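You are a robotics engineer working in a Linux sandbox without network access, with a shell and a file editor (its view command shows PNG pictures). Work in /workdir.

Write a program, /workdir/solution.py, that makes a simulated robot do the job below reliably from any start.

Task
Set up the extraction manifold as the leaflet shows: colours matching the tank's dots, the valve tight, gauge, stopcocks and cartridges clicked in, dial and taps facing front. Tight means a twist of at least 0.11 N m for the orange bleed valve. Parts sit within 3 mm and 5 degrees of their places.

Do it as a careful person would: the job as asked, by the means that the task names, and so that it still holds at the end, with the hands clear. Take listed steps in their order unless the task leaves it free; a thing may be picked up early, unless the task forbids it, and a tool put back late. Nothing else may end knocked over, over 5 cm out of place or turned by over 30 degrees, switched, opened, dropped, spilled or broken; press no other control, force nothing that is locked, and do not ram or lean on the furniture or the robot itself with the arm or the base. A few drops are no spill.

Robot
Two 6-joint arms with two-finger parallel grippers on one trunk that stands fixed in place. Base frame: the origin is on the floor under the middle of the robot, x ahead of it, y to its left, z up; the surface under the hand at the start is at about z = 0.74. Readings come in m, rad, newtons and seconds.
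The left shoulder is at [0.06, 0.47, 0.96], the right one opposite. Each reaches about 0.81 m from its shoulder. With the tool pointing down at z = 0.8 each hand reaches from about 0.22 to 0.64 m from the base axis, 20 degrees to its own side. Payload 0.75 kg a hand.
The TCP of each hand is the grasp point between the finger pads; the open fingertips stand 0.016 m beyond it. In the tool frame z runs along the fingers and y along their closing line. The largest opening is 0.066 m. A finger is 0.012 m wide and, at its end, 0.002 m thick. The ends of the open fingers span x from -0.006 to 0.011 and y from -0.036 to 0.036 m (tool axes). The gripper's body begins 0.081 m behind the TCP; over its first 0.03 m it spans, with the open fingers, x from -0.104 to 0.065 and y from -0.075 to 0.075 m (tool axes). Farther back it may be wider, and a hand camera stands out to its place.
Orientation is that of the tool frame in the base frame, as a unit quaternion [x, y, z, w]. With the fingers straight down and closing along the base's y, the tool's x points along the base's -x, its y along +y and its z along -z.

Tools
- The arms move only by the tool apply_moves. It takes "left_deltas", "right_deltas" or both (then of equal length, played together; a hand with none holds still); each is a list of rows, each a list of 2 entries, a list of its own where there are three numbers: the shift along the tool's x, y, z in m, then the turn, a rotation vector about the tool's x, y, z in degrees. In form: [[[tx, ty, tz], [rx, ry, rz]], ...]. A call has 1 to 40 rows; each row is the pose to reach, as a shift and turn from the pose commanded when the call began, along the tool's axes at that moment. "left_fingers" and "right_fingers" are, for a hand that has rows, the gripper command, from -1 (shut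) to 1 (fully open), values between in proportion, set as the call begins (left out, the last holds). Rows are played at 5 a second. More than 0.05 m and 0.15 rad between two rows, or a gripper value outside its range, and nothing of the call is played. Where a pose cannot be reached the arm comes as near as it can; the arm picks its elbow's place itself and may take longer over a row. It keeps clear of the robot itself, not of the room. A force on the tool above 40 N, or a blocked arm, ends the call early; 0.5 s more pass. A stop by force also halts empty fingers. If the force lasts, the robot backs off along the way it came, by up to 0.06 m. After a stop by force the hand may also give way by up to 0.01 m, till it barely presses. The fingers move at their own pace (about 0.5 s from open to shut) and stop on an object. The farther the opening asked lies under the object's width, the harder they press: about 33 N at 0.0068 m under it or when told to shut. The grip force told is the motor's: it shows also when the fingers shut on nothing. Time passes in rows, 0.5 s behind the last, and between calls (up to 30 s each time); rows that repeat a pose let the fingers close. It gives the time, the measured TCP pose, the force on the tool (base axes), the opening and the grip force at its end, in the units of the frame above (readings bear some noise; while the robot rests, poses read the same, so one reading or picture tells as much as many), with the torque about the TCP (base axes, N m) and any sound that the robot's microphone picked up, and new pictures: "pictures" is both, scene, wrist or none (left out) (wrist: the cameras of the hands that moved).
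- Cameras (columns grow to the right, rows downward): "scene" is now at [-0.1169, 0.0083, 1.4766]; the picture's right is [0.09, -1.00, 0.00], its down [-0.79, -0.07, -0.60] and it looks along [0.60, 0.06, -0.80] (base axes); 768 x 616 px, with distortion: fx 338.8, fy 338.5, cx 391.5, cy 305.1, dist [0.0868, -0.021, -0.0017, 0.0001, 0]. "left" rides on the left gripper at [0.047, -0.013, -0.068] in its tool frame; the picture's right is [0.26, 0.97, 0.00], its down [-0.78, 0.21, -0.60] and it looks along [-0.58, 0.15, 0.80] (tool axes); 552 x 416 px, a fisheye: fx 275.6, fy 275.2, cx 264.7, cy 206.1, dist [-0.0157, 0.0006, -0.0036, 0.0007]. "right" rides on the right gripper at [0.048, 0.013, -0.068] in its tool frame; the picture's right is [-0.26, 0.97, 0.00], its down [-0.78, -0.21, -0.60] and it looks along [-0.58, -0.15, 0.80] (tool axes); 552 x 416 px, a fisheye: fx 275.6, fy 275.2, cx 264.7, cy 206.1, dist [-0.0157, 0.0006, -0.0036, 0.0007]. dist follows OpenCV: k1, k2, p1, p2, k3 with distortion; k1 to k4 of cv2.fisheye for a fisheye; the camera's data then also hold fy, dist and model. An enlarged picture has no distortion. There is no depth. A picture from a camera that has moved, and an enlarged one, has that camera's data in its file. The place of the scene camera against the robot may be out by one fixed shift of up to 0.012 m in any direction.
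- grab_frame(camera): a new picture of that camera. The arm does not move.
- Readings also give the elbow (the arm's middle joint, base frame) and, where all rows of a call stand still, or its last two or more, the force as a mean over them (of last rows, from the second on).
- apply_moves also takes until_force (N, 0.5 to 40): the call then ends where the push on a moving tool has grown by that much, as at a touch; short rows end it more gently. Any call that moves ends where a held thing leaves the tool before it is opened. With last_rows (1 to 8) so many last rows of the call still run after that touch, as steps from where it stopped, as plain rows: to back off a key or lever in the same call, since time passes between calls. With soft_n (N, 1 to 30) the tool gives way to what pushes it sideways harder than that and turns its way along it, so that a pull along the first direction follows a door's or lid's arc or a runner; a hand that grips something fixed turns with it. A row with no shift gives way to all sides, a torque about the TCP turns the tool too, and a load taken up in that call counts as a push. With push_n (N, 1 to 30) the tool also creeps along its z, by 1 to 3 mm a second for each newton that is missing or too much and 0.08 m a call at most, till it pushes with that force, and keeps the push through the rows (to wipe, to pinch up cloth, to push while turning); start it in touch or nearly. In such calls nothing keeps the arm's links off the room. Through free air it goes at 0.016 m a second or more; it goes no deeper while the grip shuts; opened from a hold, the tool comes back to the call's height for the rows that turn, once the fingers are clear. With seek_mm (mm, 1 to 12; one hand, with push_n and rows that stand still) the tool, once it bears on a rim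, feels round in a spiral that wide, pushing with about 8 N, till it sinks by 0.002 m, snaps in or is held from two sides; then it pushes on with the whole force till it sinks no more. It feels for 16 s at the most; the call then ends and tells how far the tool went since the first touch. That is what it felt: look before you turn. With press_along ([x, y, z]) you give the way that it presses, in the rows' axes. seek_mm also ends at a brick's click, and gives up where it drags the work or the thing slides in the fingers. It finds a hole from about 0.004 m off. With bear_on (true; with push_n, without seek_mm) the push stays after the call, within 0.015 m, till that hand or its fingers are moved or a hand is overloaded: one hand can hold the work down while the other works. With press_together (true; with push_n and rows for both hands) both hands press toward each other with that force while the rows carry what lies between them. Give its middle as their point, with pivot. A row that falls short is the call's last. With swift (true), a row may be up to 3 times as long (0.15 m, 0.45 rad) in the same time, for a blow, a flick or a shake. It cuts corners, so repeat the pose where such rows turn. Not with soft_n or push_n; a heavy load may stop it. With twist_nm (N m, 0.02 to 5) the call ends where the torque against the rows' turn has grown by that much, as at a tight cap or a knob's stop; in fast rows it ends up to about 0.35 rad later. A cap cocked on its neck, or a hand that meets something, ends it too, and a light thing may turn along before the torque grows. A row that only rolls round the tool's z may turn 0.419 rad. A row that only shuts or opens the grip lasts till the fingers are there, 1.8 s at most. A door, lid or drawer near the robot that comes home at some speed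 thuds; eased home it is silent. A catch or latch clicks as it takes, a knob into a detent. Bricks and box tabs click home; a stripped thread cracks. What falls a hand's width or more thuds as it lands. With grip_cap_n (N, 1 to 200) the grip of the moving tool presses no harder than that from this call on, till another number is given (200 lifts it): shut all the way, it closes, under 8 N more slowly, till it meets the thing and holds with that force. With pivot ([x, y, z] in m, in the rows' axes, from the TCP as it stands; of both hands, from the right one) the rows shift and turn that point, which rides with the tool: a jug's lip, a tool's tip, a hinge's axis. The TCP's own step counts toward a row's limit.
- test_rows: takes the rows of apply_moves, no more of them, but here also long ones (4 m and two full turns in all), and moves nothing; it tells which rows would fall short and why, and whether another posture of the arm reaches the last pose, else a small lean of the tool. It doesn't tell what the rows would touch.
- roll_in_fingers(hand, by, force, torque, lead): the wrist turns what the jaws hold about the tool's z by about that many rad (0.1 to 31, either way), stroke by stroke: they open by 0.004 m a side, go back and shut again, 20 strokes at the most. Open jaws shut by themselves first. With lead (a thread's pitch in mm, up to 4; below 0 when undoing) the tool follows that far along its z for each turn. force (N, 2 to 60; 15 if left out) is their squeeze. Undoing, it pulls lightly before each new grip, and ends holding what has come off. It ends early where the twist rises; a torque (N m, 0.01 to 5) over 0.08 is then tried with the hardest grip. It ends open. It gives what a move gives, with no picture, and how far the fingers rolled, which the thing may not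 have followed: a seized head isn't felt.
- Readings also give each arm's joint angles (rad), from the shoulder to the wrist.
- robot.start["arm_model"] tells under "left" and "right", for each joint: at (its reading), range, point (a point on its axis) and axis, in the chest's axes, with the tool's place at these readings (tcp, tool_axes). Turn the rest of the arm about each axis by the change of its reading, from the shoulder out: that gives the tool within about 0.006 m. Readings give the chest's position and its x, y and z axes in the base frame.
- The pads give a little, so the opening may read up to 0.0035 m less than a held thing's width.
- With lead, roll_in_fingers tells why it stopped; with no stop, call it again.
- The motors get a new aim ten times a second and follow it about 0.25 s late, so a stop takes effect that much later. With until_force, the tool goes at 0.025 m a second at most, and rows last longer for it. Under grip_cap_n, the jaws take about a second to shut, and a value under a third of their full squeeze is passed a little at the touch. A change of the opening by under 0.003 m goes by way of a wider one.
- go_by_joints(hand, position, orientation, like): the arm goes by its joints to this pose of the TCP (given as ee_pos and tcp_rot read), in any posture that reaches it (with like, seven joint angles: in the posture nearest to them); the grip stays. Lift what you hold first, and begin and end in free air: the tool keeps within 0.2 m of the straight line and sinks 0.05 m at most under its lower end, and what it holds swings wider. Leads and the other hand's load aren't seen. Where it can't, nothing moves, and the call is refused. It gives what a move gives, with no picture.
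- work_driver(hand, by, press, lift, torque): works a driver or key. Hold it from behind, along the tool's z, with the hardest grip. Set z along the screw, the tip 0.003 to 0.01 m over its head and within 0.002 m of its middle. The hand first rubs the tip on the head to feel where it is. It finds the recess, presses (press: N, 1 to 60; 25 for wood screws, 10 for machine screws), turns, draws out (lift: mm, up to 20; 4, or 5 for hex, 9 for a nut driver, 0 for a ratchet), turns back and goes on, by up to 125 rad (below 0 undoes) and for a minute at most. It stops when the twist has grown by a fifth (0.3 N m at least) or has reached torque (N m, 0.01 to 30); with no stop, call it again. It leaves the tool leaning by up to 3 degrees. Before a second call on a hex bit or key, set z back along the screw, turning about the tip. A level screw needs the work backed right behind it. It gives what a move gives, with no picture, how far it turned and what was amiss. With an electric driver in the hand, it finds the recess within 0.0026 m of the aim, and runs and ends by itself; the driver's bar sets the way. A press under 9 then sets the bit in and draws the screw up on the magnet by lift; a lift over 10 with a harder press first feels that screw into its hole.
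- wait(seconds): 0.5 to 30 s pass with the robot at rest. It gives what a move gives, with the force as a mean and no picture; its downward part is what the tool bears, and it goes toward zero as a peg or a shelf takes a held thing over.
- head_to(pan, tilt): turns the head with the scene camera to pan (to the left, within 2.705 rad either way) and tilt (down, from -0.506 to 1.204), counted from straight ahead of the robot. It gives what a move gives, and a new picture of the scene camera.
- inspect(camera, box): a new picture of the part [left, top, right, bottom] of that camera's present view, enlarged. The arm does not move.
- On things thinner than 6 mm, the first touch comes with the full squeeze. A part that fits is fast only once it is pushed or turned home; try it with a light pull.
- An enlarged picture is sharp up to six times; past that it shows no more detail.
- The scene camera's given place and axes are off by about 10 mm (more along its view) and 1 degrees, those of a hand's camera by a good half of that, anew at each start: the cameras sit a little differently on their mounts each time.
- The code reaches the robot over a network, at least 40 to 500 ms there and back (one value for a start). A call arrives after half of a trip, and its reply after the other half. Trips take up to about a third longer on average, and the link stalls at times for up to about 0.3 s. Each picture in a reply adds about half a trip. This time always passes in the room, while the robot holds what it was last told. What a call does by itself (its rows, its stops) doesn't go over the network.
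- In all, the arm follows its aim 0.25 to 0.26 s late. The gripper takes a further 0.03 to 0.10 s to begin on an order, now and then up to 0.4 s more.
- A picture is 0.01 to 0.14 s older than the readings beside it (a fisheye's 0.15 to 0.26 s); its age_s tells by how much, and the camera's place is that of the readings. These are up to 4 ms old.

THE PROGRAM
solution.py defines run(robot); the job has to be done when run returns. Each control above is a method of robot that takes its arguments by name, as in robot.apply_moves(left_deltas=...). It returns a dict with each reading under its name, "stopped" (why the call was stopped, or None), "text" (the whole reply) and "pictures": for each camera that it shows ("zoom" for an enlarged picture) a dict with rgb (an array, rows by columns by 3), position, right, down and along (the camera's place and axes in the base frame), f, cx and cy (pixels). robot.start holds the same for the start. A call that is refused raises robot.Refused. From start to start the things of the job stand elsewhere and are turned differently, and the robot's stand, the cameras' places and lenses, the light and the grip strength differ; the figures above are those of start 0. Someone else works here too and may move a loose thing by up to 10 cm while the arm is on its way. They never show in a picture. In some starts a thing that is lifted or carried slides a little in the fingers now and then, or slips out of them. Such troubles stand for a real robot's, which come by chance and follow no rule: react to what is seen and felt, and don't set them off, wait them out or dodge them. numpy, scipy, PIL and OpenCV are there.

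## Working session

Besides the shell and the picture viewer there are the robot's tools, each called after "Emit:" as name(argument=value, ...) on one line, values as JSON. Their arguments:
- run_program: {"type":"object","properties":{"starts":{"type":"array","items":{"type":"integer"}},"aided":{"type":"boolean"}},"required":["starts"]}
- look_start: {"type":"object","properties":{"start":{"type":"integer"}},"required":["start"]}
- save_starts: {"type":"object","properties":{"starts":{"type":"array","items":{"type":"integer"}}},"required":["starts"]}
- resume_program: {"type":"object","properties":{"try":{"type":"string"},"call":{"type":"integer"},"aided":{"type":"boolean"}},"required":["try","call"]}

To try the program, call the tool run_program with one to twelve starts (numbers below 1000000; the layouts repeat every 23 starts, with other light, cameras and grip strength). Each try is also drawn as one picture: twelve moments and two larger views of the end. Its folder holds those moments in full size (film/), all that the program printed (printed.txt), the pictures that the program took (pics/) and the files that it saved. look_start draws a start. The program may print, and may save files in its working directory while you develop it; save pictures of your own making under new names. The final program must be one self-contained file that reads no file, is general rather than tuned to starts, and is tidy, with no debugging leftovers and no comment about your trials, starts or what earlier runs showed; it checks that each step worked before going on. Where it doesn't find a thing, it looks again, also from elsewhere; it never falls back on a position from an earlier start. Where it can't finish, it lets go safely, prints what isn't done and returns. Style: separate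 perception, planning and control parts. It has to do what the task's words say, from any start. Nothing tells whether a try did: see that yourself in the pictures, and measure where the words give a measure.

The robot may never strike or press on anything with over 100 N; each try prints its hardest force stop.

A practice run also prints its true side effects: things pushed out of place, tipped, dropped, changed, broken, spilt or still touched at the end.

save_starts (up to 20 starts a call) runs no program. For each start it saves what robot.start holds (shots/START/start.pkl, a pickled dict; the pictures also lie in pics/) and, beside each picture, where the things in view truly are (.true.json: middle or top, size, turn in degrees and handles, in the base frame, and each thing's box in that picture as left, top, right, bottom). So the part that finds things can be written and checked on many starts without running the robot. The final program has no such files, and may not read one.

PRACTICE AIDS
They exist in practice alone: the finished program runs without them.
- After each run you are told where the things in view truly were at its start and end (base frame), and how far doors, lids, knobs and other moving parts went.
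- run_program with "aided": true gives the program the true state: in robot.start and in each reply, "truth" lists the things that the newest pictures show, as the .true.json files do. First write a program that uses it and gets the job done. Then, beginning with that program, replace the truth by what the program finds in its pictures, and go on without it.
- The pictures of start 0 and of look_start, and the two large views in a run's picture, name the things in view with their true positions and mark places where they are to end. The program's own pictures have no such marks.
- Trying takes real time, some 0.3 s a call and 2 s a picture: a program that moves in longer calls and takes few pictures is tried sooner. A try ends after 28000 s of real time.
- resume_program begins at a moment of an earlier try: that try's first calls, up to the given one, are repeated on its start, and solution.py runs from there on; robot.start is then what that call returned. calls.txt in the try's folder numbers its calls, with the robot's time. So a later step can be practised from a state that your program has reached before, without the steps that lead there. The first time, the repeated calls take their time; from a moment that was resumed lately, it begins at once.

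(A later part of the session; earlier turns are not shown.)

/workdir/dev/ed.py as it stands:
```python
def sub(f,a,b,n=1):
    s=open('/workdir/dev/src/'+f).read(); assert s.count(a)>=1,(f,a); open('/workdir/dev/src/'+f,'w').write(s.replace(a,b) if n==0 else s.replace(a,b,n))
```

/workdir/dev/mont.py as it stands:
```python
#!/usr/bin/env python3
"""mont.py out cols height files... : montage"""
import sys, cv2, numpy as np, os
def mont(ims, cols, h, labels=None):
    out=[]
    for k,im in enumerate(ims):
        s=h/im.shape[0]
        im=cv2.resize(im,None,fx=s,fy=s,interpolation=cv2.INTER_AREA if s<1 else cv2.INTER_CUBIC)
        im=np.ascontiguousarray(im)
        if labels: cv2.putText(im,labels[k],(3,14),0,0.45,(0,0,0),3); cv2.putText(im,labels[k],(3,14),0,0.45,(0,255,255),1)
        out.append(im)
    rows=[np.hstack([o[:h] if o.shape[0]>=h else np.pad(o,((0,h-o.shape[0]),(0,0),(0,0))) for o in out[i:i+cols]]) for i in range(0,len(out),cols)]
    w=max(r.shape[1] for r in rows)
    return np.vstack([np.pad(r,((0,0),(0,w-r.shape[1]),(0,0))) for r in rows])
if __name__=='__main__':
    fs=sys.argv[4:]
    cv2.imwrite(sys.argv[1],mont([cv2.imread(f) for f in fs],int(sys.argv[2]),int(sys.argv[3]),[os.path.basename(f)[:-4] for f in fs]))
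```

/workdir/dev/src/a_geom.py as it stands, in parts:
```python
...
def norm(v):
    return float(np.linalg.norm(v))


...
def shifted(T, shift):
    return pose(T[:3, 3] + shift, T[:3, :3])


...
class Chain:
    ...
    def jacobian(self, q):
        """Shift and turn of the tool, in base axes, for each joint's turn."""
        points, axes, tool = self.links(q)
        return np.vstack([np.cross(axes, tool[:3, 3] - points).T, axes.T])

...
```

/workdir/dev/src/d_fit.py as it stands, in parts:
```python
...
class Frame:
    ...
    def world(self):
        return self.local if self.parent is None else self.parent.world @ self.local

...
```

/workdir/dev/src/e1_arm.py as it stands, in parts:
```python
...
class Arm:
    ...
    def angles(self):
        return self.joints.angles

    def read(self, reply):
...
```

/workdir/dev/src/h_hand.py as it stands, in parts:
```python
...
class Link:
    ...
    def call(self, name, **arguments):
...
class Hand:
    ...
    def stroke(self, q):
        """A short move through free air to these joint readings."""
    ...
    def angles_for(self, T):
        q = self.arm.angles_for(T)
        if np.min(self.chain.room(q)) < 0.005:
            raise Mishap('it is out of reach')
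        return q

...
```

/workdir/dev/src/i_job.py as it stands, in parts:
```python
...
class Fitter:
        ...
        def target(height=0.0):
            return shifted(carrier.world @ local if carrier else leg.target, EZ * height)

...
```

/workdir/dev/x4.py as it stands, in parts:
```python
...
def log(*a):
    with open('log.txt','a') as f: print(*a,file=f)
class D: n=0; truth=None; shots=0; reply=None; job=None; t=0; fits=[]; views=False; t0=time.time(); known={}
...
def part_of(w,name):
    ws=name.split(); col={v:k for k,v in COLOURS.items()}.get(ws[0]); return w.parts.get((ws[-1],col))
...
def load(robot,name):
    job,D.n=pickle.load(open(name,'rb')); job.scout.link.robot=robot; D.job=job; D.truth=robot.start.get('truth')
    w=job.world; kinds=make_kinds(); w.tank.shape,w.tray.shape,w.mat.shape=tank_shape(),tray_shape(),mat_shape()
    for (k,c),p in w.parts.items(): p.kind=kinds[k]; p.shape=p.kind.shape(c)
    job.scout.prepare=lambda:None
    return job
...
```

```bash
cd /workdir; for s in 3 6; do dev/lg 030_start$s | grep -E '==|MISHAP|FAIL|SEATED|END|stopped|PLAN|tighten' | cut -c1-170; done
```

```text
== /workdir/runs/030_start3
PLAN call 53 valve right to [0.35 0. ] tilt 0 h 24 lean -0 pick 2@15 put 0@45 gap 7.0 1.5s
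PLAN call 73 valve left final h 24 lean 30 pick 27@-30 put 30@-44 gap 7.0 0.1s
 tighten call 196 ('left', 10, 19.835366498049755) 10 4 9 9 9 8 2 -0 1 1 3 7 9 2 14 35 26
SEATED call 196 t 388 real 438 valve misfit 1.3 0.1 3.1 0.0 [0.483, 0.068, 0.796] -109.0 0
PLAN call 196 gauge right final h 44 lean 10 pick 10@-270 put 10@-269 gap 7.0 0.1s
SEATED call 222 t 419 real 486 gauge misfit 0.4 -0.1 1.1 0.1 [0.485, -0.248, 0.811] -90.0 0
PLAN call 222 rack left to [0.32 0. ] tilt 0 h 76 lean -0 pick 0@-77 put 0@-30 gap 7.0 0.9s
PLAN call 244 rack right final h 76 lean 20 pick 20@60 put 20@46 gap 7.0 0.0s
SEATED call 281 t 483 real 564 rack misfit 1.2 -0.5 0.1 0.1 [0.485, -0.089, 0.798] 90.0 0
PLAN call 281 red tube right final h 68 lean 20 pick 20@-0 put 20@61 gap 7.0 0.3s
MISHAP call 301 red tube it did not go down | place < step
PLAN call 319 red tube right final h 69 lean 21 pick 9@0 put 21@76 held 0.2s
SEATED call 340 t 539 real 658 red tube misfit 0.3 1.1 0.3 0.0 [0.485, -0.006, 0.795] -14.0 0
PLAN call 340 yellow tube right final h 68 lean 20 pick 20@15 put 20@1 gap 7.0 0.2s
SEATED call 365 t 564 real 689 yellow tube misfit 0.5 2.2 0.5 0.0 [0.486, -0.048, 0.795] -104.0 0
PLAN call 365 green tube right final h 68 lean 20 pick 20@-0 put 20@31 gap 7.0 0.0s
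SEATED call 391 t 592 real 731 green tube misfit 0.3 1.5 0.2 0.0 [0.486, -0.13, 0.795] -59.0 0
PLAN call 391 blue tube right final h 68 lean 10 pick 10@15 put 10@-269 gap 7.0 0.4s
SEATED call 418 t 619 real 764 blue tube misfit 0.7 1.1 0.2 0.0 [0.485, -0.17, 0.795] -14.0 0
PLAN call 418 lid left final h 36 lean 40 pick 40@-59 put 40@-59 gap 7.0 0.0s
 call 429 go_by_joints ['stopped (left hand): the force on the tool passed its limit at 40 N (the readings are from after the stop); ']
MISHAP call 429 lid stopped (left hand): the force on the tool passed its limit at 40 N (the readings are from after the stop);  | heed < stroke < arrive < bring < place 
 call 433  ['stopped in row 4 (left hand): the force on the tool passed its limit at 40 N (the readings are from after the stop); ']
MISHAP in recover 433 stopped in row 4 (left hand): the force on the tool passed its limit at 40 N (the readings are from after the stop);  | heed < play < follow < go < 
 call 436  ['stopped in row 4 (left hand): the force on the tool passed its limit at 40 N (the readings are from after the stop); ']
MISHAP in recover 436 stopped in row 4 (left hand): the force on the tool passed its limit at 40 N (the readings are from after the stop);  | heed < play < follow < go < 
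 call 439  ['stopped in row 4 (left hand): the force on the tool passed its limit at 40 N (the readings are from after the stop); ']
MISHAP in recover 439 stopped in row 4 (left hand): the force on the tool passed its limit at 40 N (the readings are from after the stop);  | heed < play < follow < go < 
 call 442  ['stopped in row 4 (left hand): the force on the tool passed its limit at 40 N (the readings are from after the stop); ']
MISHAP in recover 442 stopped in row 4 (left hand): the force on the tool passed its limit at 40 N (the readings are from after the stop);  | heed < play < follow < go < 
 call 445  ['stopped in row 4 (left hand): the force on the tool passed its limit at 40 N (the readings are from after the stop); ']
MISHAP in recover 445 stopped in row 4 (left hand): the force on the tool passed its limit at 40 N (the readings are from after the stop);  | heed < play < follow < go < 
 call 448  ['stopped in row 4 (left hand): the force on the tool passed its limit at 40 N (the readings are from after the stop); ']
MISHAP in recover 448 stopped in row 4 (left hand): the force on the tool passed its limit at 40 N (the readings are from after the stop);  | heed < play < follow < go < 
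 call 451  ['stopped in row 4 (left hand): the force on the tool passed its limit at 40 N (the readings are from after the stop); ']
MISHAP in recover 451 stopped in row 4 (left hand): the force on the tool passed its limit at 40 N (the readings are from after the stop);  | heed < play < follow < go < 
PLAN call 462 lid right final h 36 lean 20 pick 19@25 put 20@31 gap 7.0 0.0s
SEATED call 485 t 711 real 859 lid misfit 0.6 -0.3 0.1 -0.1 [0.484, -0.089, 0.868] -90.0 0
PLAN call 485 red stopcock right final h 25 lean 20 pick 20@68 put 20@46 gap 7.0 0.0s
SEATED call 508 t 740 real 897 red stopcock misfit 0.1 0.8 0.4 0.6 [0.48, -0.007, 0.879] -90.0 0
PLAN call 508 yellow stopcock right final h 25 lean 10 pick 10@45 put 10@46 gap 7.0 0.0s
SEATED call 530 t 768 real 935 yellow stopcock misfit 0.1 0.4 0.4 1.9 [0.48, -0.048, 0.879] -88.0 0
PLAN call 530 green stopcock right final h 25 lean 10 pick 9@30 put 10@31 gap 7.0 0.0s
SEATED call 552 t 795 real 973 green stopcock misfit 0.1 0.4 0.9 1.1 [0.48, -0.13, 0.879] -89.0 0
PLAN call 552 blue stopcock right final h 25 lean 10 pick 9@30 put 10@31 gap 7.0 0.0s
SEATED call 578 t 825 real 1013 blue stopcock misfit 0.2 0.7 0.4 0.3 [0.481, -0.171, 0.879] -89.0 0
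PLAN call 578 red cartridge right final h 42 lean 20 pick 20@15 put 20@47 gap 7.0 0.2s
SEATED call 602 t 870 real 1073 red cartridge misfit 0.5 2.1 0.3 0.0 [0.482, -0.008, 0.923] -55.0 0
PLAN call 602 yellow cartridge right final h 42 lean 20 pick 20@30 put 20@48 gap 7.0 0.1s
SEATED call 626 t 914 real 1149 yellow cartridge misfit 0.7 2.7 1.1 0.0 [0.482, -0.05, 0.923] -77.0 0
PLAN call 626 green cartridge right final h 42 lean 20 pick 20@-15 put 19@32 gap 7.0 0.0s
 v160 FAIL 1/4 r+s cartridge 42/127,24/17 stopcock 97/31,68/34 f82 s7.3 [0. 0. 0. 0. 0. 0.] err [3.2 15.3 1.7] tilt 2/1 alt 0.40 0.41 0.37 0.37
MISHAP call 639 green cartridge it is not seen in the fingers, or its seat is not | look_in_hand < look < bring < place < step
PLAN call 646 green cartridge right final h 41 lean 19 pick 9@0 put 19@-268 held 0.0s
SEATED call 660 t 972 real 1282 green cartridge misfit 0.2 1.7 0.5 0.0 [0.484, -0.131, 0.923] 15.0 0
PLAN call 660 blue cartridge right final h 42 lean 20 pick 20@-0 put 19@46 gap 7.0 0.1s
SEATED call 682 t 1016 real 1390 blue cartridge misfit 0.4 1.9 0.3 0.0 [0.485, -0.173, 0.923] -44.0 0
END call 684 t 1020 real 1393 cpu 129 undone []
== /workdir/runs/030_start6
PLAN call 54 valve right to [0.35 0. ] tilt 0 h 24 lean -0 pick 2@15 put 0@60 gap 7.0 0.3s
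PLAN call 76 valve left final h 24 lean 30 pick 27@-30 put 30@-60 gap 7.0 0.1s
 tighten call 176 ('left', 12, 20.142481418301532) -1 4 10 6 8 10 6 8 6 4 5 4 22 25
SEATED call 176 t 369 real 421 valve misfit 1.2 -0.0 3.3 0.0 [0.483, 0.219, 0.796] -75.0 0
PLAN call 176 gauge right final h 44 lean 10 pick 10@88 put 10@-270 gap 7.0 0.1s
SEATED call 202 t 402 real 473 gauge misfit 2.1 -0.0 3.0 -2.7 [0.485, -0.097, 0.811] -91.0 0
PLAN call 202 rack left final h 76 lean 20 pick 9@-173 put 20@0 gap 7.0 0.0s
 call 212  ['stopped in row 9 (left hand): the held thing left the tool; ']
MISHAP call 212 rack stopped in row 9 (left hand): the held thing left the tool;  | heed < play < follow < go < travel < bring < place < step
PLAN call 235 rack left final h 76 lean 10 pick 15@-57 put 10@-60 gap 7.0 0.0s
 call 241  ['stopped in row 6 (left hand): the held thing left the tool; ']
MISHAP call 241 rack stopped in row 6 (left hand): the held thing left the tool;  | heed < play < follow < shift < take < step
PLAN call 264 rack left final h 76 lean 20 pick 22@-270 put 20@-90 gap 7.0 0.0s
PLAN call 300 rack left final h 76 lean 20 pick 20@-74 put 20@-75 gap 7.0 0.1s
SEATED call 331 t 533 real 664 rack misfit 0.4 -0.2 0.1 0.3 [0.484, 0.061, 0.798] -89.0 0
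PLAN call 331 green tube right final h 68 lean 30 pick 30@-15 put 30@-269 gap 7.0 0.2s
SEATED call 359 t 570 real 709 green tube misfit 0.7 1.1 0.0 0.0 [0.487, 0.021, 0.795] 14.0 0
PLAN call 359 blue tube right final h 68 lean 20 pick 20@30 put 20@-269 gap 7.0 0.7s
SEATED call 384 t 596 real 746 blue tube misfit 1.0 1.0 0.5 0.0 [0.487, -0.02, 0.795] -30.0 0
PLAN call 384 yellow tube right to [0.35 0. ] tilt 0 h 68 lean -0 pick 0@30 put 0@60 gap 7.0 2.5s
PLAN call 407 yellow tube left final h 68 lean 20 pick 20@-60 put 20@-29 gap 7.0 0.1s
SEATED call 438 t 660 real 815 yellow tube misfit 0.6 1.5 0.1 0.0 [0.485, 0.103, 0.795] -31.0 0
PLAN call 438 red tube right to [0.35 0. ] tilt 0 h 68 lean -0 pick 0@15 put 0@60 gap 7.0 1.2s
PLAN call 460 red tube left final h 68 lean 10 pick 10@-60 put 10@-89 gap 7.0 0.5s
SEATED call 490 t 722 real 881 red tube misfit 0.7 0.9 0.2 0.0 [0.484, 0.143, 0.795] -75.0 0
PLAN call 490 lid left final h 36 lean 20 pick 20@-262 put 20@-60 gap 7.0 0.0s
SEATED call 516 t 763 real 932 lid misfit 0.1 0.0 0.2 -0.2 [0.484, 0.061, 0.868] -90.0 0
PLAN call 516 yellow stopcock right final h 25 lean 40 pick 40@43 put 40@45 gap 7.0 0.0s
MISHAP call 524 yellow stopcock it is out of reach | angles_for < go < travel < bring < place < step
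PLAN call 537 yellow stopcock right to [0.35 -0. ] tilt 0 h 25 lean 37 pick 8@0 put 37@-10 held 0.1s
PLAN call 549 yellow stopcock left final h 25 lean 20 pick 21@-60 put 20@-15 gap 7.0 0.0s
SEATED call 571 t 831 real 1019 yellow stopcock misfit 0.1 0.7 0.2 -0.1 [0.481, 0.101, 0.879] -90.0 0
PLAN call 571 green stopcock right final h 25 lean 30 pick 30@89 put 30@-270 gap 7.0 0.0s
SEATED call 602 t 872 real 1070 green stopcock misfit 0.0 0.6 0.4 -0.6 [0.479, 0.021, 0.879] -91.0 0
PLAN call 602 blue stopcock right final h 25 lean 20 pick 20@-245 put 20@45 gap 7.0 0.0s
SEATED call 624 t 899 real 1104 blue stopcock misfit 0.1 0.7 0.3 2.2 [0.48, -0.021, 0.879] -87.0 0
PLAN call 624 red stopcock right to [0.35 0. ] tilt 0 h 25 lean 10 pick 9@43 put 10@45 gap 7.0 0.3s
PLAN call 645 red stopcock left final h 25 lean 20 pick 20@-45 put 20@-44 gap 7.0 0.0s
PLAN call 648 red stopcock left final h 25 lean 20 pick 20@-13 put 20@-44 gap 7.0 0.0s
PLAN call 650 red stopcock left final h 25 lean 20 pick 20@-47 put 20@-89 gap 7.0 0.0s
SEATED call 671 t 957 real 1197 red stopcock misfit 0.0 0.6 0.2 0.5 [0.48, 0.143, 0.879] -89.0 0
PLAN call 671 red cartridge right final h 42 lean 50 pick 50@-225 put 50@61 gap 7.0 0.2s
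SEATED call 698 t 998 real 1269 red cartridge misfit 0.3 1.5 0.5 0.0 [0.483, 0.144, 0.923] -165.0 0
PLAN call 698 yellow cartridge right final h 42 lean 40 pick 40@-225 put 40@60 gap 7.0 0.2s
MISHAP call 707 yellow cartridge it is out of reach | angles_for < arrive < bring < place < step
PLAN call 715 yellow cartridge right final h 42 lean 39 pick 9@0 put 38@60 held 0.1s
MISHAP call 716 yellow cartridge it is out of reach | angles_for < arrive < bring < place < step
PLAN call 723 yellow cartridge right to [0.35 0. ] tilt 0 h 42 lean 39 pick 9@0 put 39@-15 held 0.3s
PLAN call 740 yellow cartridge left final h 42 lean 20 pick 21@-60 put 20@-90 gap 7.0 0.2s
SEATED call 762 t 1099 real 1474 yellow cartridge misfit 0.2 1.4 0.3 0.0 [0.483, 0.103, 0.923] 80.0 0
PLAN call 762 green cartridge right final h 42 lean 30 pick 30@-15 put 30@44 gap 7.0 0.1s
SEATED call 785 t 1146 real 1565 green cartridge misfit 1.0 2.6 0.7 0.0 [0.483, 0.02, 0.923] -34.0 0
PLAN call 785 blue cartridge right final h 42 lean 20 pick 20@30 put 19@48 gap 7.0 0.1s
SEATED call 811 t 1175 real 1618 blue cartridge misfit 0.1 2.0 0.6 0.0 [0.485, -0.02, 0.923] -75.0 0
END call 813 t 1180 real 1622 cpu 149 undone []
```

```bash
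cd /workdir; ls runs/030_start3 | grep -v '^v' | head -50; sed -n 420,464p runs/030_start3/calls.txt | cut -c1-200; dev/lg 030_start3 | sed -n '/PLAN call 418/,/SEATED call 485/p' | grep -v 'passed its'
```

```text
blue_cartridge.pkl
blue_stopcock.pkl
blue_tube.pkl
calls.txt
dumps.txt
film
film.png
gauge.pkl
green_cartridge.pkl
green_stopcock.pkl
green_tube.pkl
lid.pkl
log.txt
pics
printed.txt
rack.pkl
red_cartridge.pkl
red_stopcock.pkl
red_tube.pkl
solution.py
yellow_cartridge.pkl
yellow_stopcock.pkl
yellow_tube.pkl
420 626.9 s apply_moves
421 627.0 s inspect
422 628.1 s go_by_joints
423 629.0 s go_by_joints
424 630.4 s apply_moves
425 632.2 s apply_moves
426 632.3 s inspect
427 636.0 s apply_moves
428 636.9 s go_by_joints
429 637.9 s go_by_joints
430 639.2 s apply_moves
431 640.7 s apply_moves
432 641.5 s go_by_joints
433 642.8 s apply_moves
434 644.0 s apply_moves
435 644.8 s go_by_joints
436 646.1 s apply_moves
437 647.5 s apply_moves
438 648.3 s go_by_joints
439 649.8 s apply_moves
440 650.9 s apply_moves
441 651.7 s go_by_joints
442 653.0 s apply_moves
443 654.2 s apply_moves
444 655.0 s go_by_joints
445 656.4 s apply_moves
446 657.6 s apply_moves
447 658.4 s go_by_joints
448 659.7 s apply_moves
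449 661.1 s apply_moves
450 662.0 s go_by_joints
451 663.3 s apply_moves
452 664.9 s go_by_joints
453 668.8 s apply_moves
454 670.0 s apply_moves
455 672.2 s apply_moves
456 673.6 s apply_moves
457 675.2 s apply_moves
458 676.0 s go_by_joints
459 680.3 s apply_moves
460 682.5 s apply_moves
461 682.6 s inspect
462 686.3 s inspect
463 689.7 s apply_moves
464 689.8 s inspect
PLAN call 418 lid left final h 36 lean 40 pick 40@-59 put 40@-59 gap 7.0 0.0s
 v99 ok 1/1 l lid 87/164 f94 s0.9 [0.1 0. -0.1 -0. 0. 0.2] err [-0.5 16. -1. ] tilt 0/0 yaw 0/1.4
 v100 ok 1/1 l lid 82/99 f58 s0.9 [0.5 0.3 0.3 -0.2 -0.1 -0.4] err [-0.9 15.4 -1.6] tilt 1/1 yaw 0/0.6
 v101 pin lid True 0.93 0.71 0.93 [0.345 -0.123 0.763] err [1.8 11.5 1.1] tilt 0/1 yaw -5/-4.6
PLAN call 462 lid right final h 36 lean 20 pick 19@25 put 20@31 gap 7.0 0.0s
 v102 ok 1/1 r lid 88/149 f89 s3.1 [1.6 2. -0.6 0.6 -0.3 0.4] err [3.4 13.1 0.5] tilt 0/0 yaw -5/-4.2
 v103 ok 1/1 r lid 80/134 f90 s0.4 [0. 0.2 0.3 0.4 -0.2 0.1] err [2.6 12.4 -0. ] tilt 0/0 yaw -5/-4.5
 v104 ok 1/4 r+s lid 76/140,85/233 tank 75/61,40/163 f80 s1.9 [-0.1 0.1 -0.1 -0.1 0.5 -0.4] err [3.6 15.6 -0.7] tilt 1/1 yaw 0/0.8 alt 0.82 0.81 0.81 0.81
 v106 ok 1/1 r+s lid 76/140,86/229 tank 69/49,82/92 f79 s2.3 [-0.1 -0. -0. -0. 0.1 0.1] err [3.5 15.5 -0.9] tilt 1/1 yaw 0/1.0
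 hover call 478 [-0.3 -0.2 2.7 -0.5 0.6 -0. ] inhand [-0.9 -0.3 0.7 0.2 0.3 -0.3] w 21.1 calls 9
 lower -0.6 calls 3 off [0.3 0.3]
 v108 ok 1/1 r+s lid 88/146,90/265 tank 59/46,98/65 f68 s1.5 [-0.6 -0. 0.4 -0.2 0.3 -0.1] err [3.5 15. -0.8] tilt 0/0 yaw 0/1.0
SEATED call 485 t 711 real 859 lid misfit 0.6 -0.3 0.1 -0.1 [0.484, -0.089, 0.868] -90.0 0
```

```bash
cd /workdir; cat dev/src/a_geom.py | sed -n 1,181p
```

```text
"""Sets up the extraction manifold as its leaflet shows.

The parts of this file: geometry, shapes, perception, planning, control, and the job itself.
Lengths are in metres and angles in radians; a pose is a 4 x 4 matrix.
"""
import dataclasses
import itertools
import math

import cv2
import numpy as np
from scipy.spatial.transform import Rotation

cv2.setNumThreads(1)

# ======================================================================================
# Geometry
# ======================================================================================

MM = 1e-3
DEG = math.pi / 180
EX, EY, EZ = np.eye(3)


def unit(v):
    v = np.asarray(v, float)
    return v / np.maximum(np.linalg.norm(v, axis=-1, keepdims=True), 1e-12)


def norm(v):
    return float(np.linalg.norm(v))


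def wrap(angle):
    return (angle + math.pi) % (2 * math.pi) - math.pi


def angle_between(a, b):
    return math.acos(min(1.0, max(-1.0, float(unit(a) @ unit(b)))))


def skew(v):
    return np.array([[0, -v[2], v[1]], [v[2], 0, -v[0]], [-v[1], v[0], 0]], float)


def rot(vector):
    """Rotation matrix of a rotation vector."""
    return cv2.Rodrigues(np.asarray(vector, float))[0]


def rotvec(matrix):
    return Rotation.from_matrix(matrix).as_rotvec()


def rot_x(a):
    c, s = math.cos(a), math.sin(a)
    return np.array([[1, 0, 0], [0, c, -s], [0, s, c]])


def rot_y(a):
    c, s = math.cos(a), math.sin(a)
    return np.array([[c, 0, s], [0, 1, 0], [-s, 0, c]])


def rot_z(a):
    c, s = math.cos(a), math.sin(a)
    return np.array([[c, -s, 0], [s, c, 0], [0, 0, 1]])


def pose(position=(0, 0, 0), rotation=None):
    out = np.eye(4)
    out[:3, 3] = position
    if rotation is not None:
        out[:3, :3] = rotation
    return out


def inv(T):
    return pose(-T[:3, :3].T @ T[:3, 3], T[:3, :3].T)


def apply(T, points):
    return np.asarray(points, float) @ T[:3, :3].T + T[:3, 3]


def shifted(T, shift):
    return pose(T[:3, 3] + shift, T[:3, :3])


def nudged(T, step):
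    """T after a shift and a turn (six numbers) in its own axes."""
    return T @ pose(step[:3], rot(step[3:]))


def step_between(A, B):
    """The six numbers with which nudged takes A to B."""
    D = inv(A) @ B
    return np.r_[D[:3, 3], rotvec(D[:3, :3])]


def carry(source, place):
    """What a small step of the source, in its axes, is for a place that rides on it, in the place's axes."""
    D = inv(place) @ source
    R = D[:3, :3]
    return np.block([[R, skew(D[:3, 3]) @ R], [np.zeros((3, 3)), R]])


def frame_along(z, x_hint=EX):
    """A rotation with the given z axis and its x axis as near to the hint as can be."""
    z = unit(z)
    x = x_hint - (x_hint @ z) * z
    if norm(x) < 1e-6:
        x = np.cross(z, EY if abs(z[1]) < 0.9 else EZ)
    x = unit(x)
    return np.column_stack([x, np.cross(z, x), z])


def leaning(heading, lean):
    """The tool's axes when it points down but leans so that its fingers go toward the heading."""
    return rot_z(heading) @ rot_y(-lean) @ np.diag([-1.0, 1, -1])


class Chain:
    """Kinematics of one arm. Joints: waist, shoulder, elbow, forearm roll, wrist pitch, wrist roll."""

    UPPER = np.array([0.06, 0.0, 0.3])
    FORE = 0.3
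    HAND = 0.2
    TOOL_AXES = np.array([[0.0, 0, 1], [0, 1, 0], [-1, 0, 0]])
    USED = [0, 1, 3, 4, 5, 6]

    def __init__(self, model, chest):
        self.shoulder = np.array(model['point'][1]) + chest
        self.sign = 1.0 if model['axis'][0][2] > 0 else -1.0
        self.limits = np.array(model['range'])[self.USED]
        self.limits[2, 0] = max(self.limits[2, 0], 0.36)
        self.limits[4, 0] = max(self.limits[4, 0], 0.15)

    def links(self, q):
        """The joints' places and axes, and the tool's pose."""
        s = self.sign
        R1 = rot_z(s * q[0])
        R2 = R1 @ rot_y(q[1])
        R3 = R2 @ rot_y(q[2] - math.pi / 2)
        R4 = R3 @ rot_x(s * q[3])
        R5 = R4 @ rot_y(q[4])
        R6 = R5 @ rot_x(s * q[5])
        elbow = self.shoulder + R2 @ self.UPPER
        wrist = elbow + R3[:, 0] * self.FORE
        points = np.array([self.shoulder, self.shoulder, elbow, wrist, wrist, wrist])
        axes = np.array([s * EZ, R1[:, 1], R1[:, 1], s * R3[:, 0], R4[:, 1], s * R5[:, 0]])
        return points, axes, pose(wrist + R6[:, 0] * self.HAND, R6 @ self.TOOL_AXES)

    def forward(self, q):
        return self.links(q)[2]

    def jacobian(self, q):
        """Shift and turn of the tool, in base axes, for each joint's turn."""
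        points, axes, tool = self.links(q)
        return np.vstack([np.cross(axes, tool[:3, 3] - points).T, axes.T])

    def inverse(self, T):
        """Joint angles for a tool pose, or for a stack of them, with the elbow up; NaN where it is out of reach."""
        w = T[..., :3, 3] - self.HAND * T[..., :3, 2] - self.shoulder
        upper, lean = math.hypot(self.UPPER[0], self.UPPER[2]), math.atan2(self.UPPER[0], self.UPPER[2])
        c = ((w * w).sum(-1) - upper ** 2 - self.FORE ** 2) / (2 * upper * self.FORE)
        bend = np.arccos(np.where(np.abs(c) < 1, c, np.nan))
        heading = np.arctan2(w[..., 1], w[..., 0])
        rise = (np.arctan2(w[..., 2], np.hypot(w[..., 0], w[..., 1]))
                + np.arctan2(self.FORE * np.sin(bend), upper + self.FORE * c))
        dip = bend - rise
        ch, sh, cd, sd = np.cos(heading), np.sin(heading), np.cos(dip), np.sin(dip)
        fore = np.stack([np.stack(axis, -1) for axis in ((ch * cd, sh * cd, -sd), (-sh, ch, 0 * ch), (ch * sd, sh * sd, cd))], -2)
        M = fore @ T[..., :3, :3] @ self.TOOL_AXES.T
        s = self.sign
        return np.stack([s * heading, math.pi / 2 - lean - rise, bend + lean, s * np.arctan2(M[..., 1, 0], -M[..., 2, 0]),
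                         np.arccos(np.clip(M[..., 0, 0], -1, 1)), s * np.arctan2(M[..., 0, 1], M[..., 0, 2])], -1)

    def room(self, q):
        """How far joint angles are from the nearest limit, the stretched elbow and the straight wrist; below 0 beyond."""
        return np.nan_to_num(np.minimum(q - self.limits[:, 0], self.limits[:, 1] - q).min(-1), nan=-1.0)
```

```bash
cd /workdir; cat dev/lib.py | head -60; cat solution.py; cat dev/ed.py; cat runs/030_start3/printed.txt | cut -c1-160 | head; cat > /tmp/q.py <<'E'
import sys; sys.path.insert(0,'/workdir/dev')
import os; os.chdir('/tmp')
from x4 import *
import x4
for run,names in (('030_start3',['lid','rack','red_stopcock']),('030_start1',['lid']),('030_start6',['red_cartridge','yellow_cartridge','yellow_stopcock','green_stopcock'])):
  for n in names:
    job,k=pickle.load(open(f'/workdir/runs/{run}/{n}.pkl','rb')); D.job=job
    w=job.world; p=part_of(w,n.replace('_',' ')); l=job.planner.leg(p); a=w.arms[l.side]
    print(run,n,l.side,l.final,a.chain.shoulder,a.angles_for(p.world@l.grasp).round(2),a.angles_for(l.target@l.grasp).round(2),a.angles_for(shifted(l.target@l.grasp,EZ*p.kind.rise)).round(2))
E
OPENBLAS_NUM_THREADS=1 python /tmp/q.py
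```

```text
import glob,os,sys,pickle,time,json
_src=''.join(open(f).read() for f in sorted(glob.glob('/workdir/dev/src/*.py')))
_fn='/tmp/_lib_%d.py'%(__import__('zlib').crc32(_src.encode())); os.path.exists(_fn) or open(_fn,'w').write(_src)
exec(compile(_src,_fn,'exec'))
sys.path.insert(0,'/workdir/dev')
from mont import mont
np.set_printoptions(suppress=True,linewidth=170,precision=4)
def campose(p): return pose(p['position'],Rotation.from_matrix(np.array([p['right'],p['down'],p['along']]).T).as_matrix())
def rpose(r,s): return pose(r[s+'_ee_pos'],Rotation.from_quat(r[s+'_tcp_rot']).as_matrix())
def d6(v): return np.r_[v[:3]/MM,v[3:]/DEG].round(2)
def draw(view,targets,things,fit=None,s=1,spacing=5):
    im=np.ascontiguousarray((view.image[:,:,::-1]*255).clip(0,255).astype(np.uint8))
    if s!=1: im=cv2.resize(im,None,fx=s,fy=s,interpolation=cv2.INTER_CUBIC)
    e=None
    if fit is not None:
        for x in fit.edges:
            if x.view is view: e=x
    if e is None: e=Edges(view,targets,things,spacing); ok=np.ones(len(e),bool)
    else: ok=e.matched
    px=e.pixels
    if len(e): 
        for k,t in enumerate(e.targets):
            m=e.owner==k; px[m]=view.project(apply(t.world,e.own[m]))
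    for p,o in zip(px,ok):
        cv2.circle(im,tuple((((p+0.5)*s-0.5)*16).round().astype(int)),18,(255,0,255) if o else (255,255,0),-1,cv2.LINE_AA,4)
    return im
import os; os.environ['OPENBLAS_NUM_THREADS']='1'
import sys; sys.path.insert(0,'/workdir/dev')
from x4 import *
def run(robot): D.views=True; go(robot)
def sub(f,a,b,n=1):
    s=open('/workdir/dev/src/'+f).read(); assert s.count(a)>=1,(f,a); open('/workdir/dev/src/'+f,'w').write(s.replace(a,b) if n==0 else s.replace(a,b,n))
red tube: it did not go down
lid: stopped (left hand): the force on the tool passed its limit at 40 N (the readings are from after the stop); the commanded pose is now the measured one
lid: stopped in row 4 (left hand): the force on the tool passed its limit at 40 N (the readings are from after the stop); the commanded pose is now the measured
lid: stopped in row 4 (left hand): the force on the tool passed its limit at 40 N (the readings are from after the stop); the commanded pose is now the measured
lid: stopped in row 4 (left hand): the force on the tool passed its limit at 40 N (the readings are from after the stop); the commanded pose is now the measured
lid: stopped in row 4 (left hand): the force on the tool passed its limit at 40 N (the readings are from after the stop); the commanded pose is now the measured
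lid: stopped in row 4 (left hand): the force on the tool passed its limit at 40 N (the readings are from after the stop); the commanded pose is now the measured
lid: stopped in row 4 (left hand): the force on the tool passed its limit at 40 N (the readings are from after the stop); the commanded pose is now the measured
lid: stopped in row 4 (left hand): the force on the tool passed its limit at 40 N (the readings are from after the stop); the commanded pose is now the measured
green cartridge: it is not seen in the fingers, or its seat is not
030_start3 lid right True [ 0.0602 -0.47    0.9599] [ 0.91  0.42  1.97 -0.27  0.47  0.65] [ 0.74  0.61  1.27 -0.07  0.96  0.26] [ 0.74  0.58  1.22 -0.07  1.03  0.25]
030_start3 rack left False [0.0602 0.47   0.9599] [ 0.7   0.25  2.04  0.03  0.89 -0.67] [1.06 0.85 1.   0.03 1.32 0.5 ] [1.06 0.77 0.77 0.03 1.63 0.5 ]
030_start3 red_stopcock right True [ 0.0602 -0.47    0.9599] [ 0.08  0.21  2.44  0.8   0.48 -1.8 ] [0.82 0.84 0.81 0.01 1.17 0.03] [0.82 0.84 0.75 0.01 1.24 0.03]
030_start1 lid left True [0.06   0.47   0.9599] [ 0.14  0.82  1.43  1.18  0.53 -1.53] [ 0.89  0.95  0.85 -0.19  0.46  0.27] [ 0.89  0.92  0.82 -0.17  0.52  0.25]
030_start6 red_cartridge right True [ 0.0599 -0.4701  0.96  ] [ 0.    0.9   1.26  0.61  1.64 -2.5 ] [ 0.94  0.99  0.61  0.17  0.66 -0.18] [ 0.94  0.99  0.54  0.16  0.73 -0.16]
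030_start6 yellow_cartridge right True [ 0.0599 -0.4701  0.96  ] [ 0.14  0.82  1.34  0.58  1.45 -2.39] [ 0.9   0.93  0.64  0.15  0.87 -0.17] [ 0.9   0.94  0.55  0.14  0.95 -0.16]
030_start6 yellow_stopcock right True [ 0.0599 -0.4701  0.96  ] [ 0.13  0.27  2.66  2.35  0.53 -2.88] [ 0.96  0.95  0.73 -0.14  0.76  0.27] [ 0.96  0.94  0.68 -0.13  0.82  0.25]
030_start6 green_stopcock right True [ 0.0599 -0.4701  0.96  ] [ 0.54  0.42  2.13  1.04  0.51 -1.87] [ 0.73  0.9   0.75  0.44  1.13 -0.93] [ 0.73  0.9   0.7   0.43  1.19 -0.9 ]
```

```bash
cd /workdir; cat > solution.py <<'E'
import os; os.environ['OPENBLAS_NUM_THREADS']='1'
import sys; sys.path.insert(0,'/workdir/dev')
from x4 import *
def run(robot):
    j=load(robot,'/workdir/runs/030_start3/blue_tube.pkl'); h=j.mover.hands['left']; a=h.arm; link=j.scout.link
    for arm in link.arms: arm.read(robot.start)
    def show(tag):
        r=D.reply; J=h.chain.jacobian(a.angles); W=np.r_[r['left_ft_force'],r['left_wrist_torque']]
        log(tag,a.angles.round(2),'F',W[:3],'|%.0f|'%norm(W[:3]),'tau',(J.T@W).round(2))
    link.call('wait',seconds=0.5); show('start'); q0=a.angles.copy()
    link.call('grab_frame',camera='scene')
    for elbow in (q0[2],1.2,1.5):
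        base=q0+np.array([0,-(elbow-q0[2])*0.6-0.1,elbow-q0[2],0,0,0])
        for d in ([0,0,0],[0,1,1],[0,0,0],[0,1,-1],[0,0,0],[1,-1,1]):
            try: h.stroke(base+0.03*np.r_[d,0,0,0]); show(str(d))
            except Mishap as m: show('STOP '+str(d))
E
```

```text
(no output)
```

Emit:
resume_program(try="030_start3", call=427)

```text
start 3: the program ran to its end; ended at 665 s after 20 calls; force stops 6, the hardest at 40 N; side effects: spe lid is still touched; picture: runs/031_start3/film.png
truly, at the start (base frame, m): white tube rack middle [0.323, 0.237, 0.794], turned 58.0 degrees; cream manifold lid middle [0.528, 0.265, 0.772], turned -89.0 degrees; red collection tube middle [0.533, -0.447, 0.787], turned -90.0 degrees; yellow collection tube middle [0.533, -0.339, 0.787], turned -90.0 degrees; green collection tube middle [0.533, -0.501, 0.787], turned -90.0 degrees; blue collection tube middle [0.533, -0.393, 0.787], turned -90.0 degrees; red stopcock middle [0.339, -0.386, 0.765], turned -67.0 degrees; red extraction cartridge middle [0.473, -0.501, 0.786], turned -90.0 degrees; yellow stopcock middle [0.354, -0.501, 0.766], turned -90.0 degrees; yellow extraction cartridge middle [0.473, -0.447, 0.786], turned -90.0 degrees; green stopcock middle [0.354, -0.339, 0.766], turned -90.0 degrees; green extraction cartridge middle [0.473, -0.393, 0.786], turned -90.0 degrees; blue stopcock middle [0.354, -0.447, 0.766], turned -90.0 degrees; blue extraction cartridge middle [0.473, -0.339, 0.786], turned -90.0 degrees; vacuum gauge middle [0.414, -0.474, 0.78], turned -90.0 degrees; orange bleed valve middle [0.398, -0.379, 0.765], turned -127.0 degrees
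truly, at the end (base frame, m): white tube rack middle [0.486, -0.089, 0.798], turned 89.0 degrees; cream manifold lid middle [0.36, 0.038, 0.931], turned -94.0 degrees; red collection tube middle [0.486, -0.006, 0.796], turned -14.0 degrees; yellow collection tube middle [0.487, -0.047, 0.795], turned -104.0 degrees; green collection tube middle [0.487, -0.129, 0.795], turned -60.0 degrees; blue collection tube middle [0.485, -0.17, 0.795], turned -13.0 degrees; red stopcock middle [0.339, -0.386, 0.765], turned -67.0 degrees; red extraction cartridge middle [0.473, -0.501, 0.786], turned -90.0 degrees; yellow stopcock middle [0.354, -0.501, 0.766], turned -90.0 degrees; yellow extraction cartridge middle [0.473, -0.447, 0.786], turned -90.0 degrees; green stopcock middle [0.354, -0.339, 0.766], turned -90.0 degrees; green extraction cartridge middle [0.473, -0.393, 0.786], turned -90.0 degrees; blue stopcock middle [0.354, -0.447, 0.766], turned -90.0 degrees; blue extraction cartridge middle [0.473, -0.339, 0.786], turned -90.0 degrees; vacuum gauge middle [0.485, -0.248, 0.811], turned -89.0 degrees; orange bleed valve middle [0.484, 0.068, 0.796], turned -113.0 degrees
```

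```bash
cd /workdir; cat runs/031_start3/log.txt | grep -v '^   call' | cut -c1-170
```

```text
start [ 0.88  0.95  0.7   0.15  0.87 -0.23] F [ 1.7 -1.2  0.1] |2| tau [-0.35  0.19 -0.04  0.02  0.03  0.04]
STOP [0, 0, 0] [ 0.88  0.95  0.7   0.15  0.88 -0.23] F [ 1.5 -2.9  0.2] |3| tau [ 0.41 -0.42 -0.76  0.05 -0.63 -0.05]
STOP [0, 1, 1] [ 0.88  0.95  0.72  0.15  0.88 -0.22] F [-7.9  9.  -2. ] |12| tau [ 0.42  1.93  2.9  -0.15  1.99 -0.04]
STOP [0, 0, 0] [ 0.88  0.95  0.7   0.16  0.87 -0.23] F [ 5.7 -7.2  0.9] |9| tau [-0.08 -1.2  -2.11 -0.02 -1.65 -0.05]
[0, 1, -1] [ 0.88  0.95  0.66  0.15  0.88 -0.22] F [ 18.8 -22.8 -16.5] |34| tau [-0.54 10.2   1.89 -0.25 -2.79  0.02]
STOP [0, 0, 0] [ 0.88  0.95  0.68  0.15  0.87 -0.22] F [-14.6  17.9  -5.5] |24| tau [ 0.39  5.13  6.52 -0.17  4.5   0.  ]
STOP [1, -1, 1] [ 0.89  0.94  0.71  0.15  0.88 -0.22] F [-14.7  17.5  -6.3] |24| tau [ 0.79  5.48  6.64 -0.08  4.19  0.03]
STOP [0, 0, 0] [ 0.88  0.73  1.05  0.15  0.87 -0.22] F [-13.1  15.2  -5.2] |21| tau [ 0.73  4.14  6.54 -0.27  3.8  -0.1 ]
[0, 1, 1] [ 0.87  0.59  1.23  0.16  0.87 -0.23] F [ 14.1 -16.2  -5.3] |22| tau [-0.74  2.39 -3.4   0.04 -3.39  0.04]
[0, 0, 0] [ 0.88  0.54  1.21  0.15  0.87 -0.22] F [ 0.2  0.6 -9.4] |9| tau [-0.27  5.99  4.13 -0.24  1.31  0.03]
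[0, 1, -1] [ 0.88  0.58  1.18  0.15  0.87 -0.22] F [-12.8  16.   -5.8] |21| tau [ 0.25  4.05  7.29 -0.38  4.45 -0.03]
[0, 0, 0] [ 0.88  0.55  1.2   0.15  0.87 -0.22] F [ 15.4 -18.6  -1.2] |24| tau [-0.47  1.05 -4.63  0.08 -3.73 -0.  ]
[1, -1, 1] [ 0.91  0.52  1.22  0.15  0.87 -0.22] F [ 14.  -17.   -3.3] |22| tau [-0.88  1.87 -3.87  0.01 -3.77  0.04]
[0, 0, 0] [ 0.87  0.37  1.5   0.16  0.87 -0.23] F [ 11.5 -15.3  -4.1] |20| tau [ 0.13  2.33 -3.28  0.12 -2.82 -0.03]
[0, 1, 1] [ 0.87  0.39  1.53  0.16  0.86 -0.23] F [ 1.9 -2.8  2.4] |4| tau [ 0.14 -1.01 -1.46  0.04 -0.43 -0.03]
[0, 0, 0] [ 0.88  0.36  1.5   0.14  0.87 -0.22] F [ -0.2   0.7 -11.4] |11| tau [-0.19  5.79  4.1  -0.2   0.74  0.05]
[0, 1, -1] [ 0.88  0.39  1.47  0.15  0.87 -0.22] F [-9.8 12.3 -5. ] |17| tau [ 0.26  3.27  6.4  -0.33  3.6  -0.04]
[0, 0, 0] [ 0.88  0.37  1.49  0.15  0.87 -0.22] F [ 12.1 -15.4  -3.5] |20| tau [-0.17  1.55 -4.08  0.1  -3.42 -0.02]
[1, -1, 1] [ 0.9   0.33  1.53  0.15  0.86 -0.22] F [ 7.5 -9.2 -6.5] |14| tau [-0.41  3.06 -1.07 -0.03 -1.93  0.02]
```

```bash
cd /workdir; ls shots; python - <<'E'
import json,glob
for s in sorted(map(int,[d.split('/')[-1] for d in glob.glob('shots/*')])):
    f=glob.glob(f'shots/{s}/pics/*scene*.true.json')[0]; t=json.load(open(f)); t=t if isinstance(t,list) else t['things']
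    print(s,[(x['name'],x.get('centre'),x.get('yaw')) for x in t if any(k in x['name'] for k in ('tank','rack','lid'))])
E
```

```text
0
1
10
11
2
3
4
5
6
7
8
9
0 [('white tube rack', [0.387, 0.41, 0.794], -91.0), ('cream manifold lid', [0.624, 0.205, 0.764], -85.0)]
1 [('white tube rack', [0.417, 0.304, 0.794], 88.0), ('cream manifold lid', [0.644, 0.28, 0.769], -91.0)]
2 [('white tube rack', [0.373, 0.383, 0.794], -55.0), ('cream manifold lid', [0.599, 0.511, 0.772], 180.0)]
3 [('white tube rack', [0.323, 0.237, 0.794], 58.0), ('cream manifold lid', [0.528, 0.265, 0.772], -89.0)]
4 [('white tube rack', [0.377, 0.473, 0.793], 101.0), ('cream manifold lid', [0.599, 0.368, 0.772], 45.0)]
5 [('white tube rack', [0.437, 0.3, 0.794], 60.0), ('cream manifold lid', [0.609, 0.359, 0.772], 88.0)]
6 [('white tube rack', [0.3, 0.316, 0.793], 97.0), ('cream manifold lid', [0.54, 0.455, 0.772], 68.0)]
7 [('white tube rack', [0.409, 0.402, 0.794], 21.0), ('cream manifold lid', [0.332, 0.139, 0.762], 85.0)]
8 [('white tube rack', [0.41, 0.167, 0.794], 92.0), ('cream manifold lid', [0.63, 0.276, 0.771], 174.0)]
9 [('white tube rack', [0.355, 0.367, 0.792], 68.0), ('cream manifold lid', [0.582, 0.443, 0.772], 6.0)]
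10 [('white tube rack', [0.526, 0.393, 0.794], 175.0), ('cream manifold lid', [0.633, 0.242, 0.771], 176.0)]
11 [('white tube rack', [0.422, 0.288, 0.794], -116.0), ('cream manifold lid', [0.682, 0.266, 0.77], -68.0)]
```

```bash
cd /workdir; grep -h -m1 SURVEY runs/02[5-8]*/log.txt runs/030*/log.txt | cut -c1-100; ls -d runs/02[5-8]* runs/030*; ls mosaics; cat dev/fake.py | head -70
```

```text
SURVEY call 30 tank [ 0.522 -0.094  0.74 ] lost [] lying []
SURVEY call 28 tank [ 0.484 -0.066  0.74 ] lost [] lying []
SURVEY call 29 tank [0.491 0.066 0.74 ] lost [] lying []
runs/025_start6
runs/026_start6
runs/027_start0
runs/027_start2
runs/027_start3
runs/027_start4
runs/027_start5
runs/027_start7
runs/028_start24
runs/028_start29
runs/028_start31
runs/028_start32
runs/028_start33
runs/028_start34
runs/030_start1
runs/030_start3
runs/030_start6
0.pkl
2.pkl
24.pkl
29.pkl
3.pkl
31.pkl
32.pkl
33.pkl
34.pkl
4.pkl
5.pkl
7.pkl
"""Offline scene camera from mosaics."""
exec(open('/workdir/dev/lib.py').read())
KS=[0,24,2,3,4,5,29,7,31,32,33,34]
class FakeRobot:
    class Refused(Exception): pass
    def __init__(s,k):
        m=s.m=pickle.load(open('/workdir/mosaics/%d.pkl'%k,'rb')); s.start=m['start']; s.whole=m['whole']; s.truth=m['truth']; s.n=0
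        w=s.whole; s.K=np.array([[w['f'],0,w['cx']-.5],[0,w['fy'],w['cy']-.5],[0,0,1]]); s.F=w['f']*6
        a,b=s.undist([[0,0],[768,616]]); lo=np.array([-1.05,-.62]); hi=np.array([1.05,.62]); s.c=-lo*s.F; size=((hi-lo)*s.F).astype(int)
        fn='/tmp/big%d.npy'%k
        if os.path.exists(fn): s.big=np.load(fn); return
        Kn=np.array([[s.F,0,s.c[0]],[0,s.F,s.c[1]],[0,0,1]])
        mx,my=cv2.initUndistortRectifyMap(s.K,w['dist'],None,Kn,tuple(size),cv2.CV_32FC1); big=cv2.remap(w['rgb'],mx,my,cv2.INTER_CUBIC)
        for t in m['tiles']:
            im=cv2.imdecode(t['rgb'],1); q=s.F/t['f']; A=np.array([[q,0,s.c[0]-q*(t['cx']-.5)],[0,q,s.c[1]-q*(t['cy']-.5)]])
            mask=np.zeros(im.shape[:2],np.uint8); mask[6:-6,6:-6]=1
            wi=cv2.warpAffine(im,A,tuple(size),flags=cv2.INTER_CUBIC); wm=cv2.warpAffine(mask,A,tuple(size),flags=cv2.INTER_NEAREST)>0; big[wm]=wi[wm]
        s.big=big; np.save(fn,big)
    def undist(s,px): return cv2.undistortPoints(np.array(px,float).reshape(-1,1,2)-.5,s.K,s.whole['dist']).reshape(-1,2)
    def inspect(s,camera,box):
        s.n+=1; l,t,r,b=box; xm,ym=(l+r)/2,(t+b)/2
        p=s.undist([[l,ym],[r,ym],[xm,t],[xm,b]]); lo=np.array([p[0,0],p[2,1]]); hi=np.array([p[1,0],p[3,1]])
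        f=min(768/(hi-lo)[0],616/(hi-lo)[1],s.F*1.02); size=((hi-lo)*f).round().astype(int); c=-lo*f
        q=f/s.F; src=s.big if q>.7 else cv2.GaussianBlur(s.big,(0,0),.35/q)
        im=cv2.warpAffine(src,np.array([[q,0,c[0]-.5-q*s.c[0]],[0,q,c[1]-.5-q*s.c[1]]]),tuple(size),flags=cv2.INTER_LINEAR)
        return dict(pictures=dict(zoom=dict({k:s.whole[k] for k in ('position','right','down','along')},rgb=im,f=f,cx=c[0],cy=c[1])))
def part_of(w,name):
    ws=name.split(); col={v:k for k,v in COLOURS.items()}.get(ws[0]); return w.parts.get((ws[-1],col))
def fake_world(k):
    r=FakeRobot(k); link=Link(r); w=World(link)
    for a in w.arms.values():
        a.joints.angles=a.chain.inverse(pose([0.27,0.42*SIDES[a.side],1.03],leaning(0,0.15))); T=a.chain.forward(a.angles)
        a.read({a.side+'_joint angles':np.insert(a.angles,2,0),a.side+'_ee_pos':T[:3,3],a.side+'_tcp_rot':Rotation.from_matrix(T[:3,:3]).as_quat(),a.side+'_gripper_width':.066})
    w.put(w.camera,camera_pose(r.whole),spread((7,7,12),0.7))
    return r,w
```

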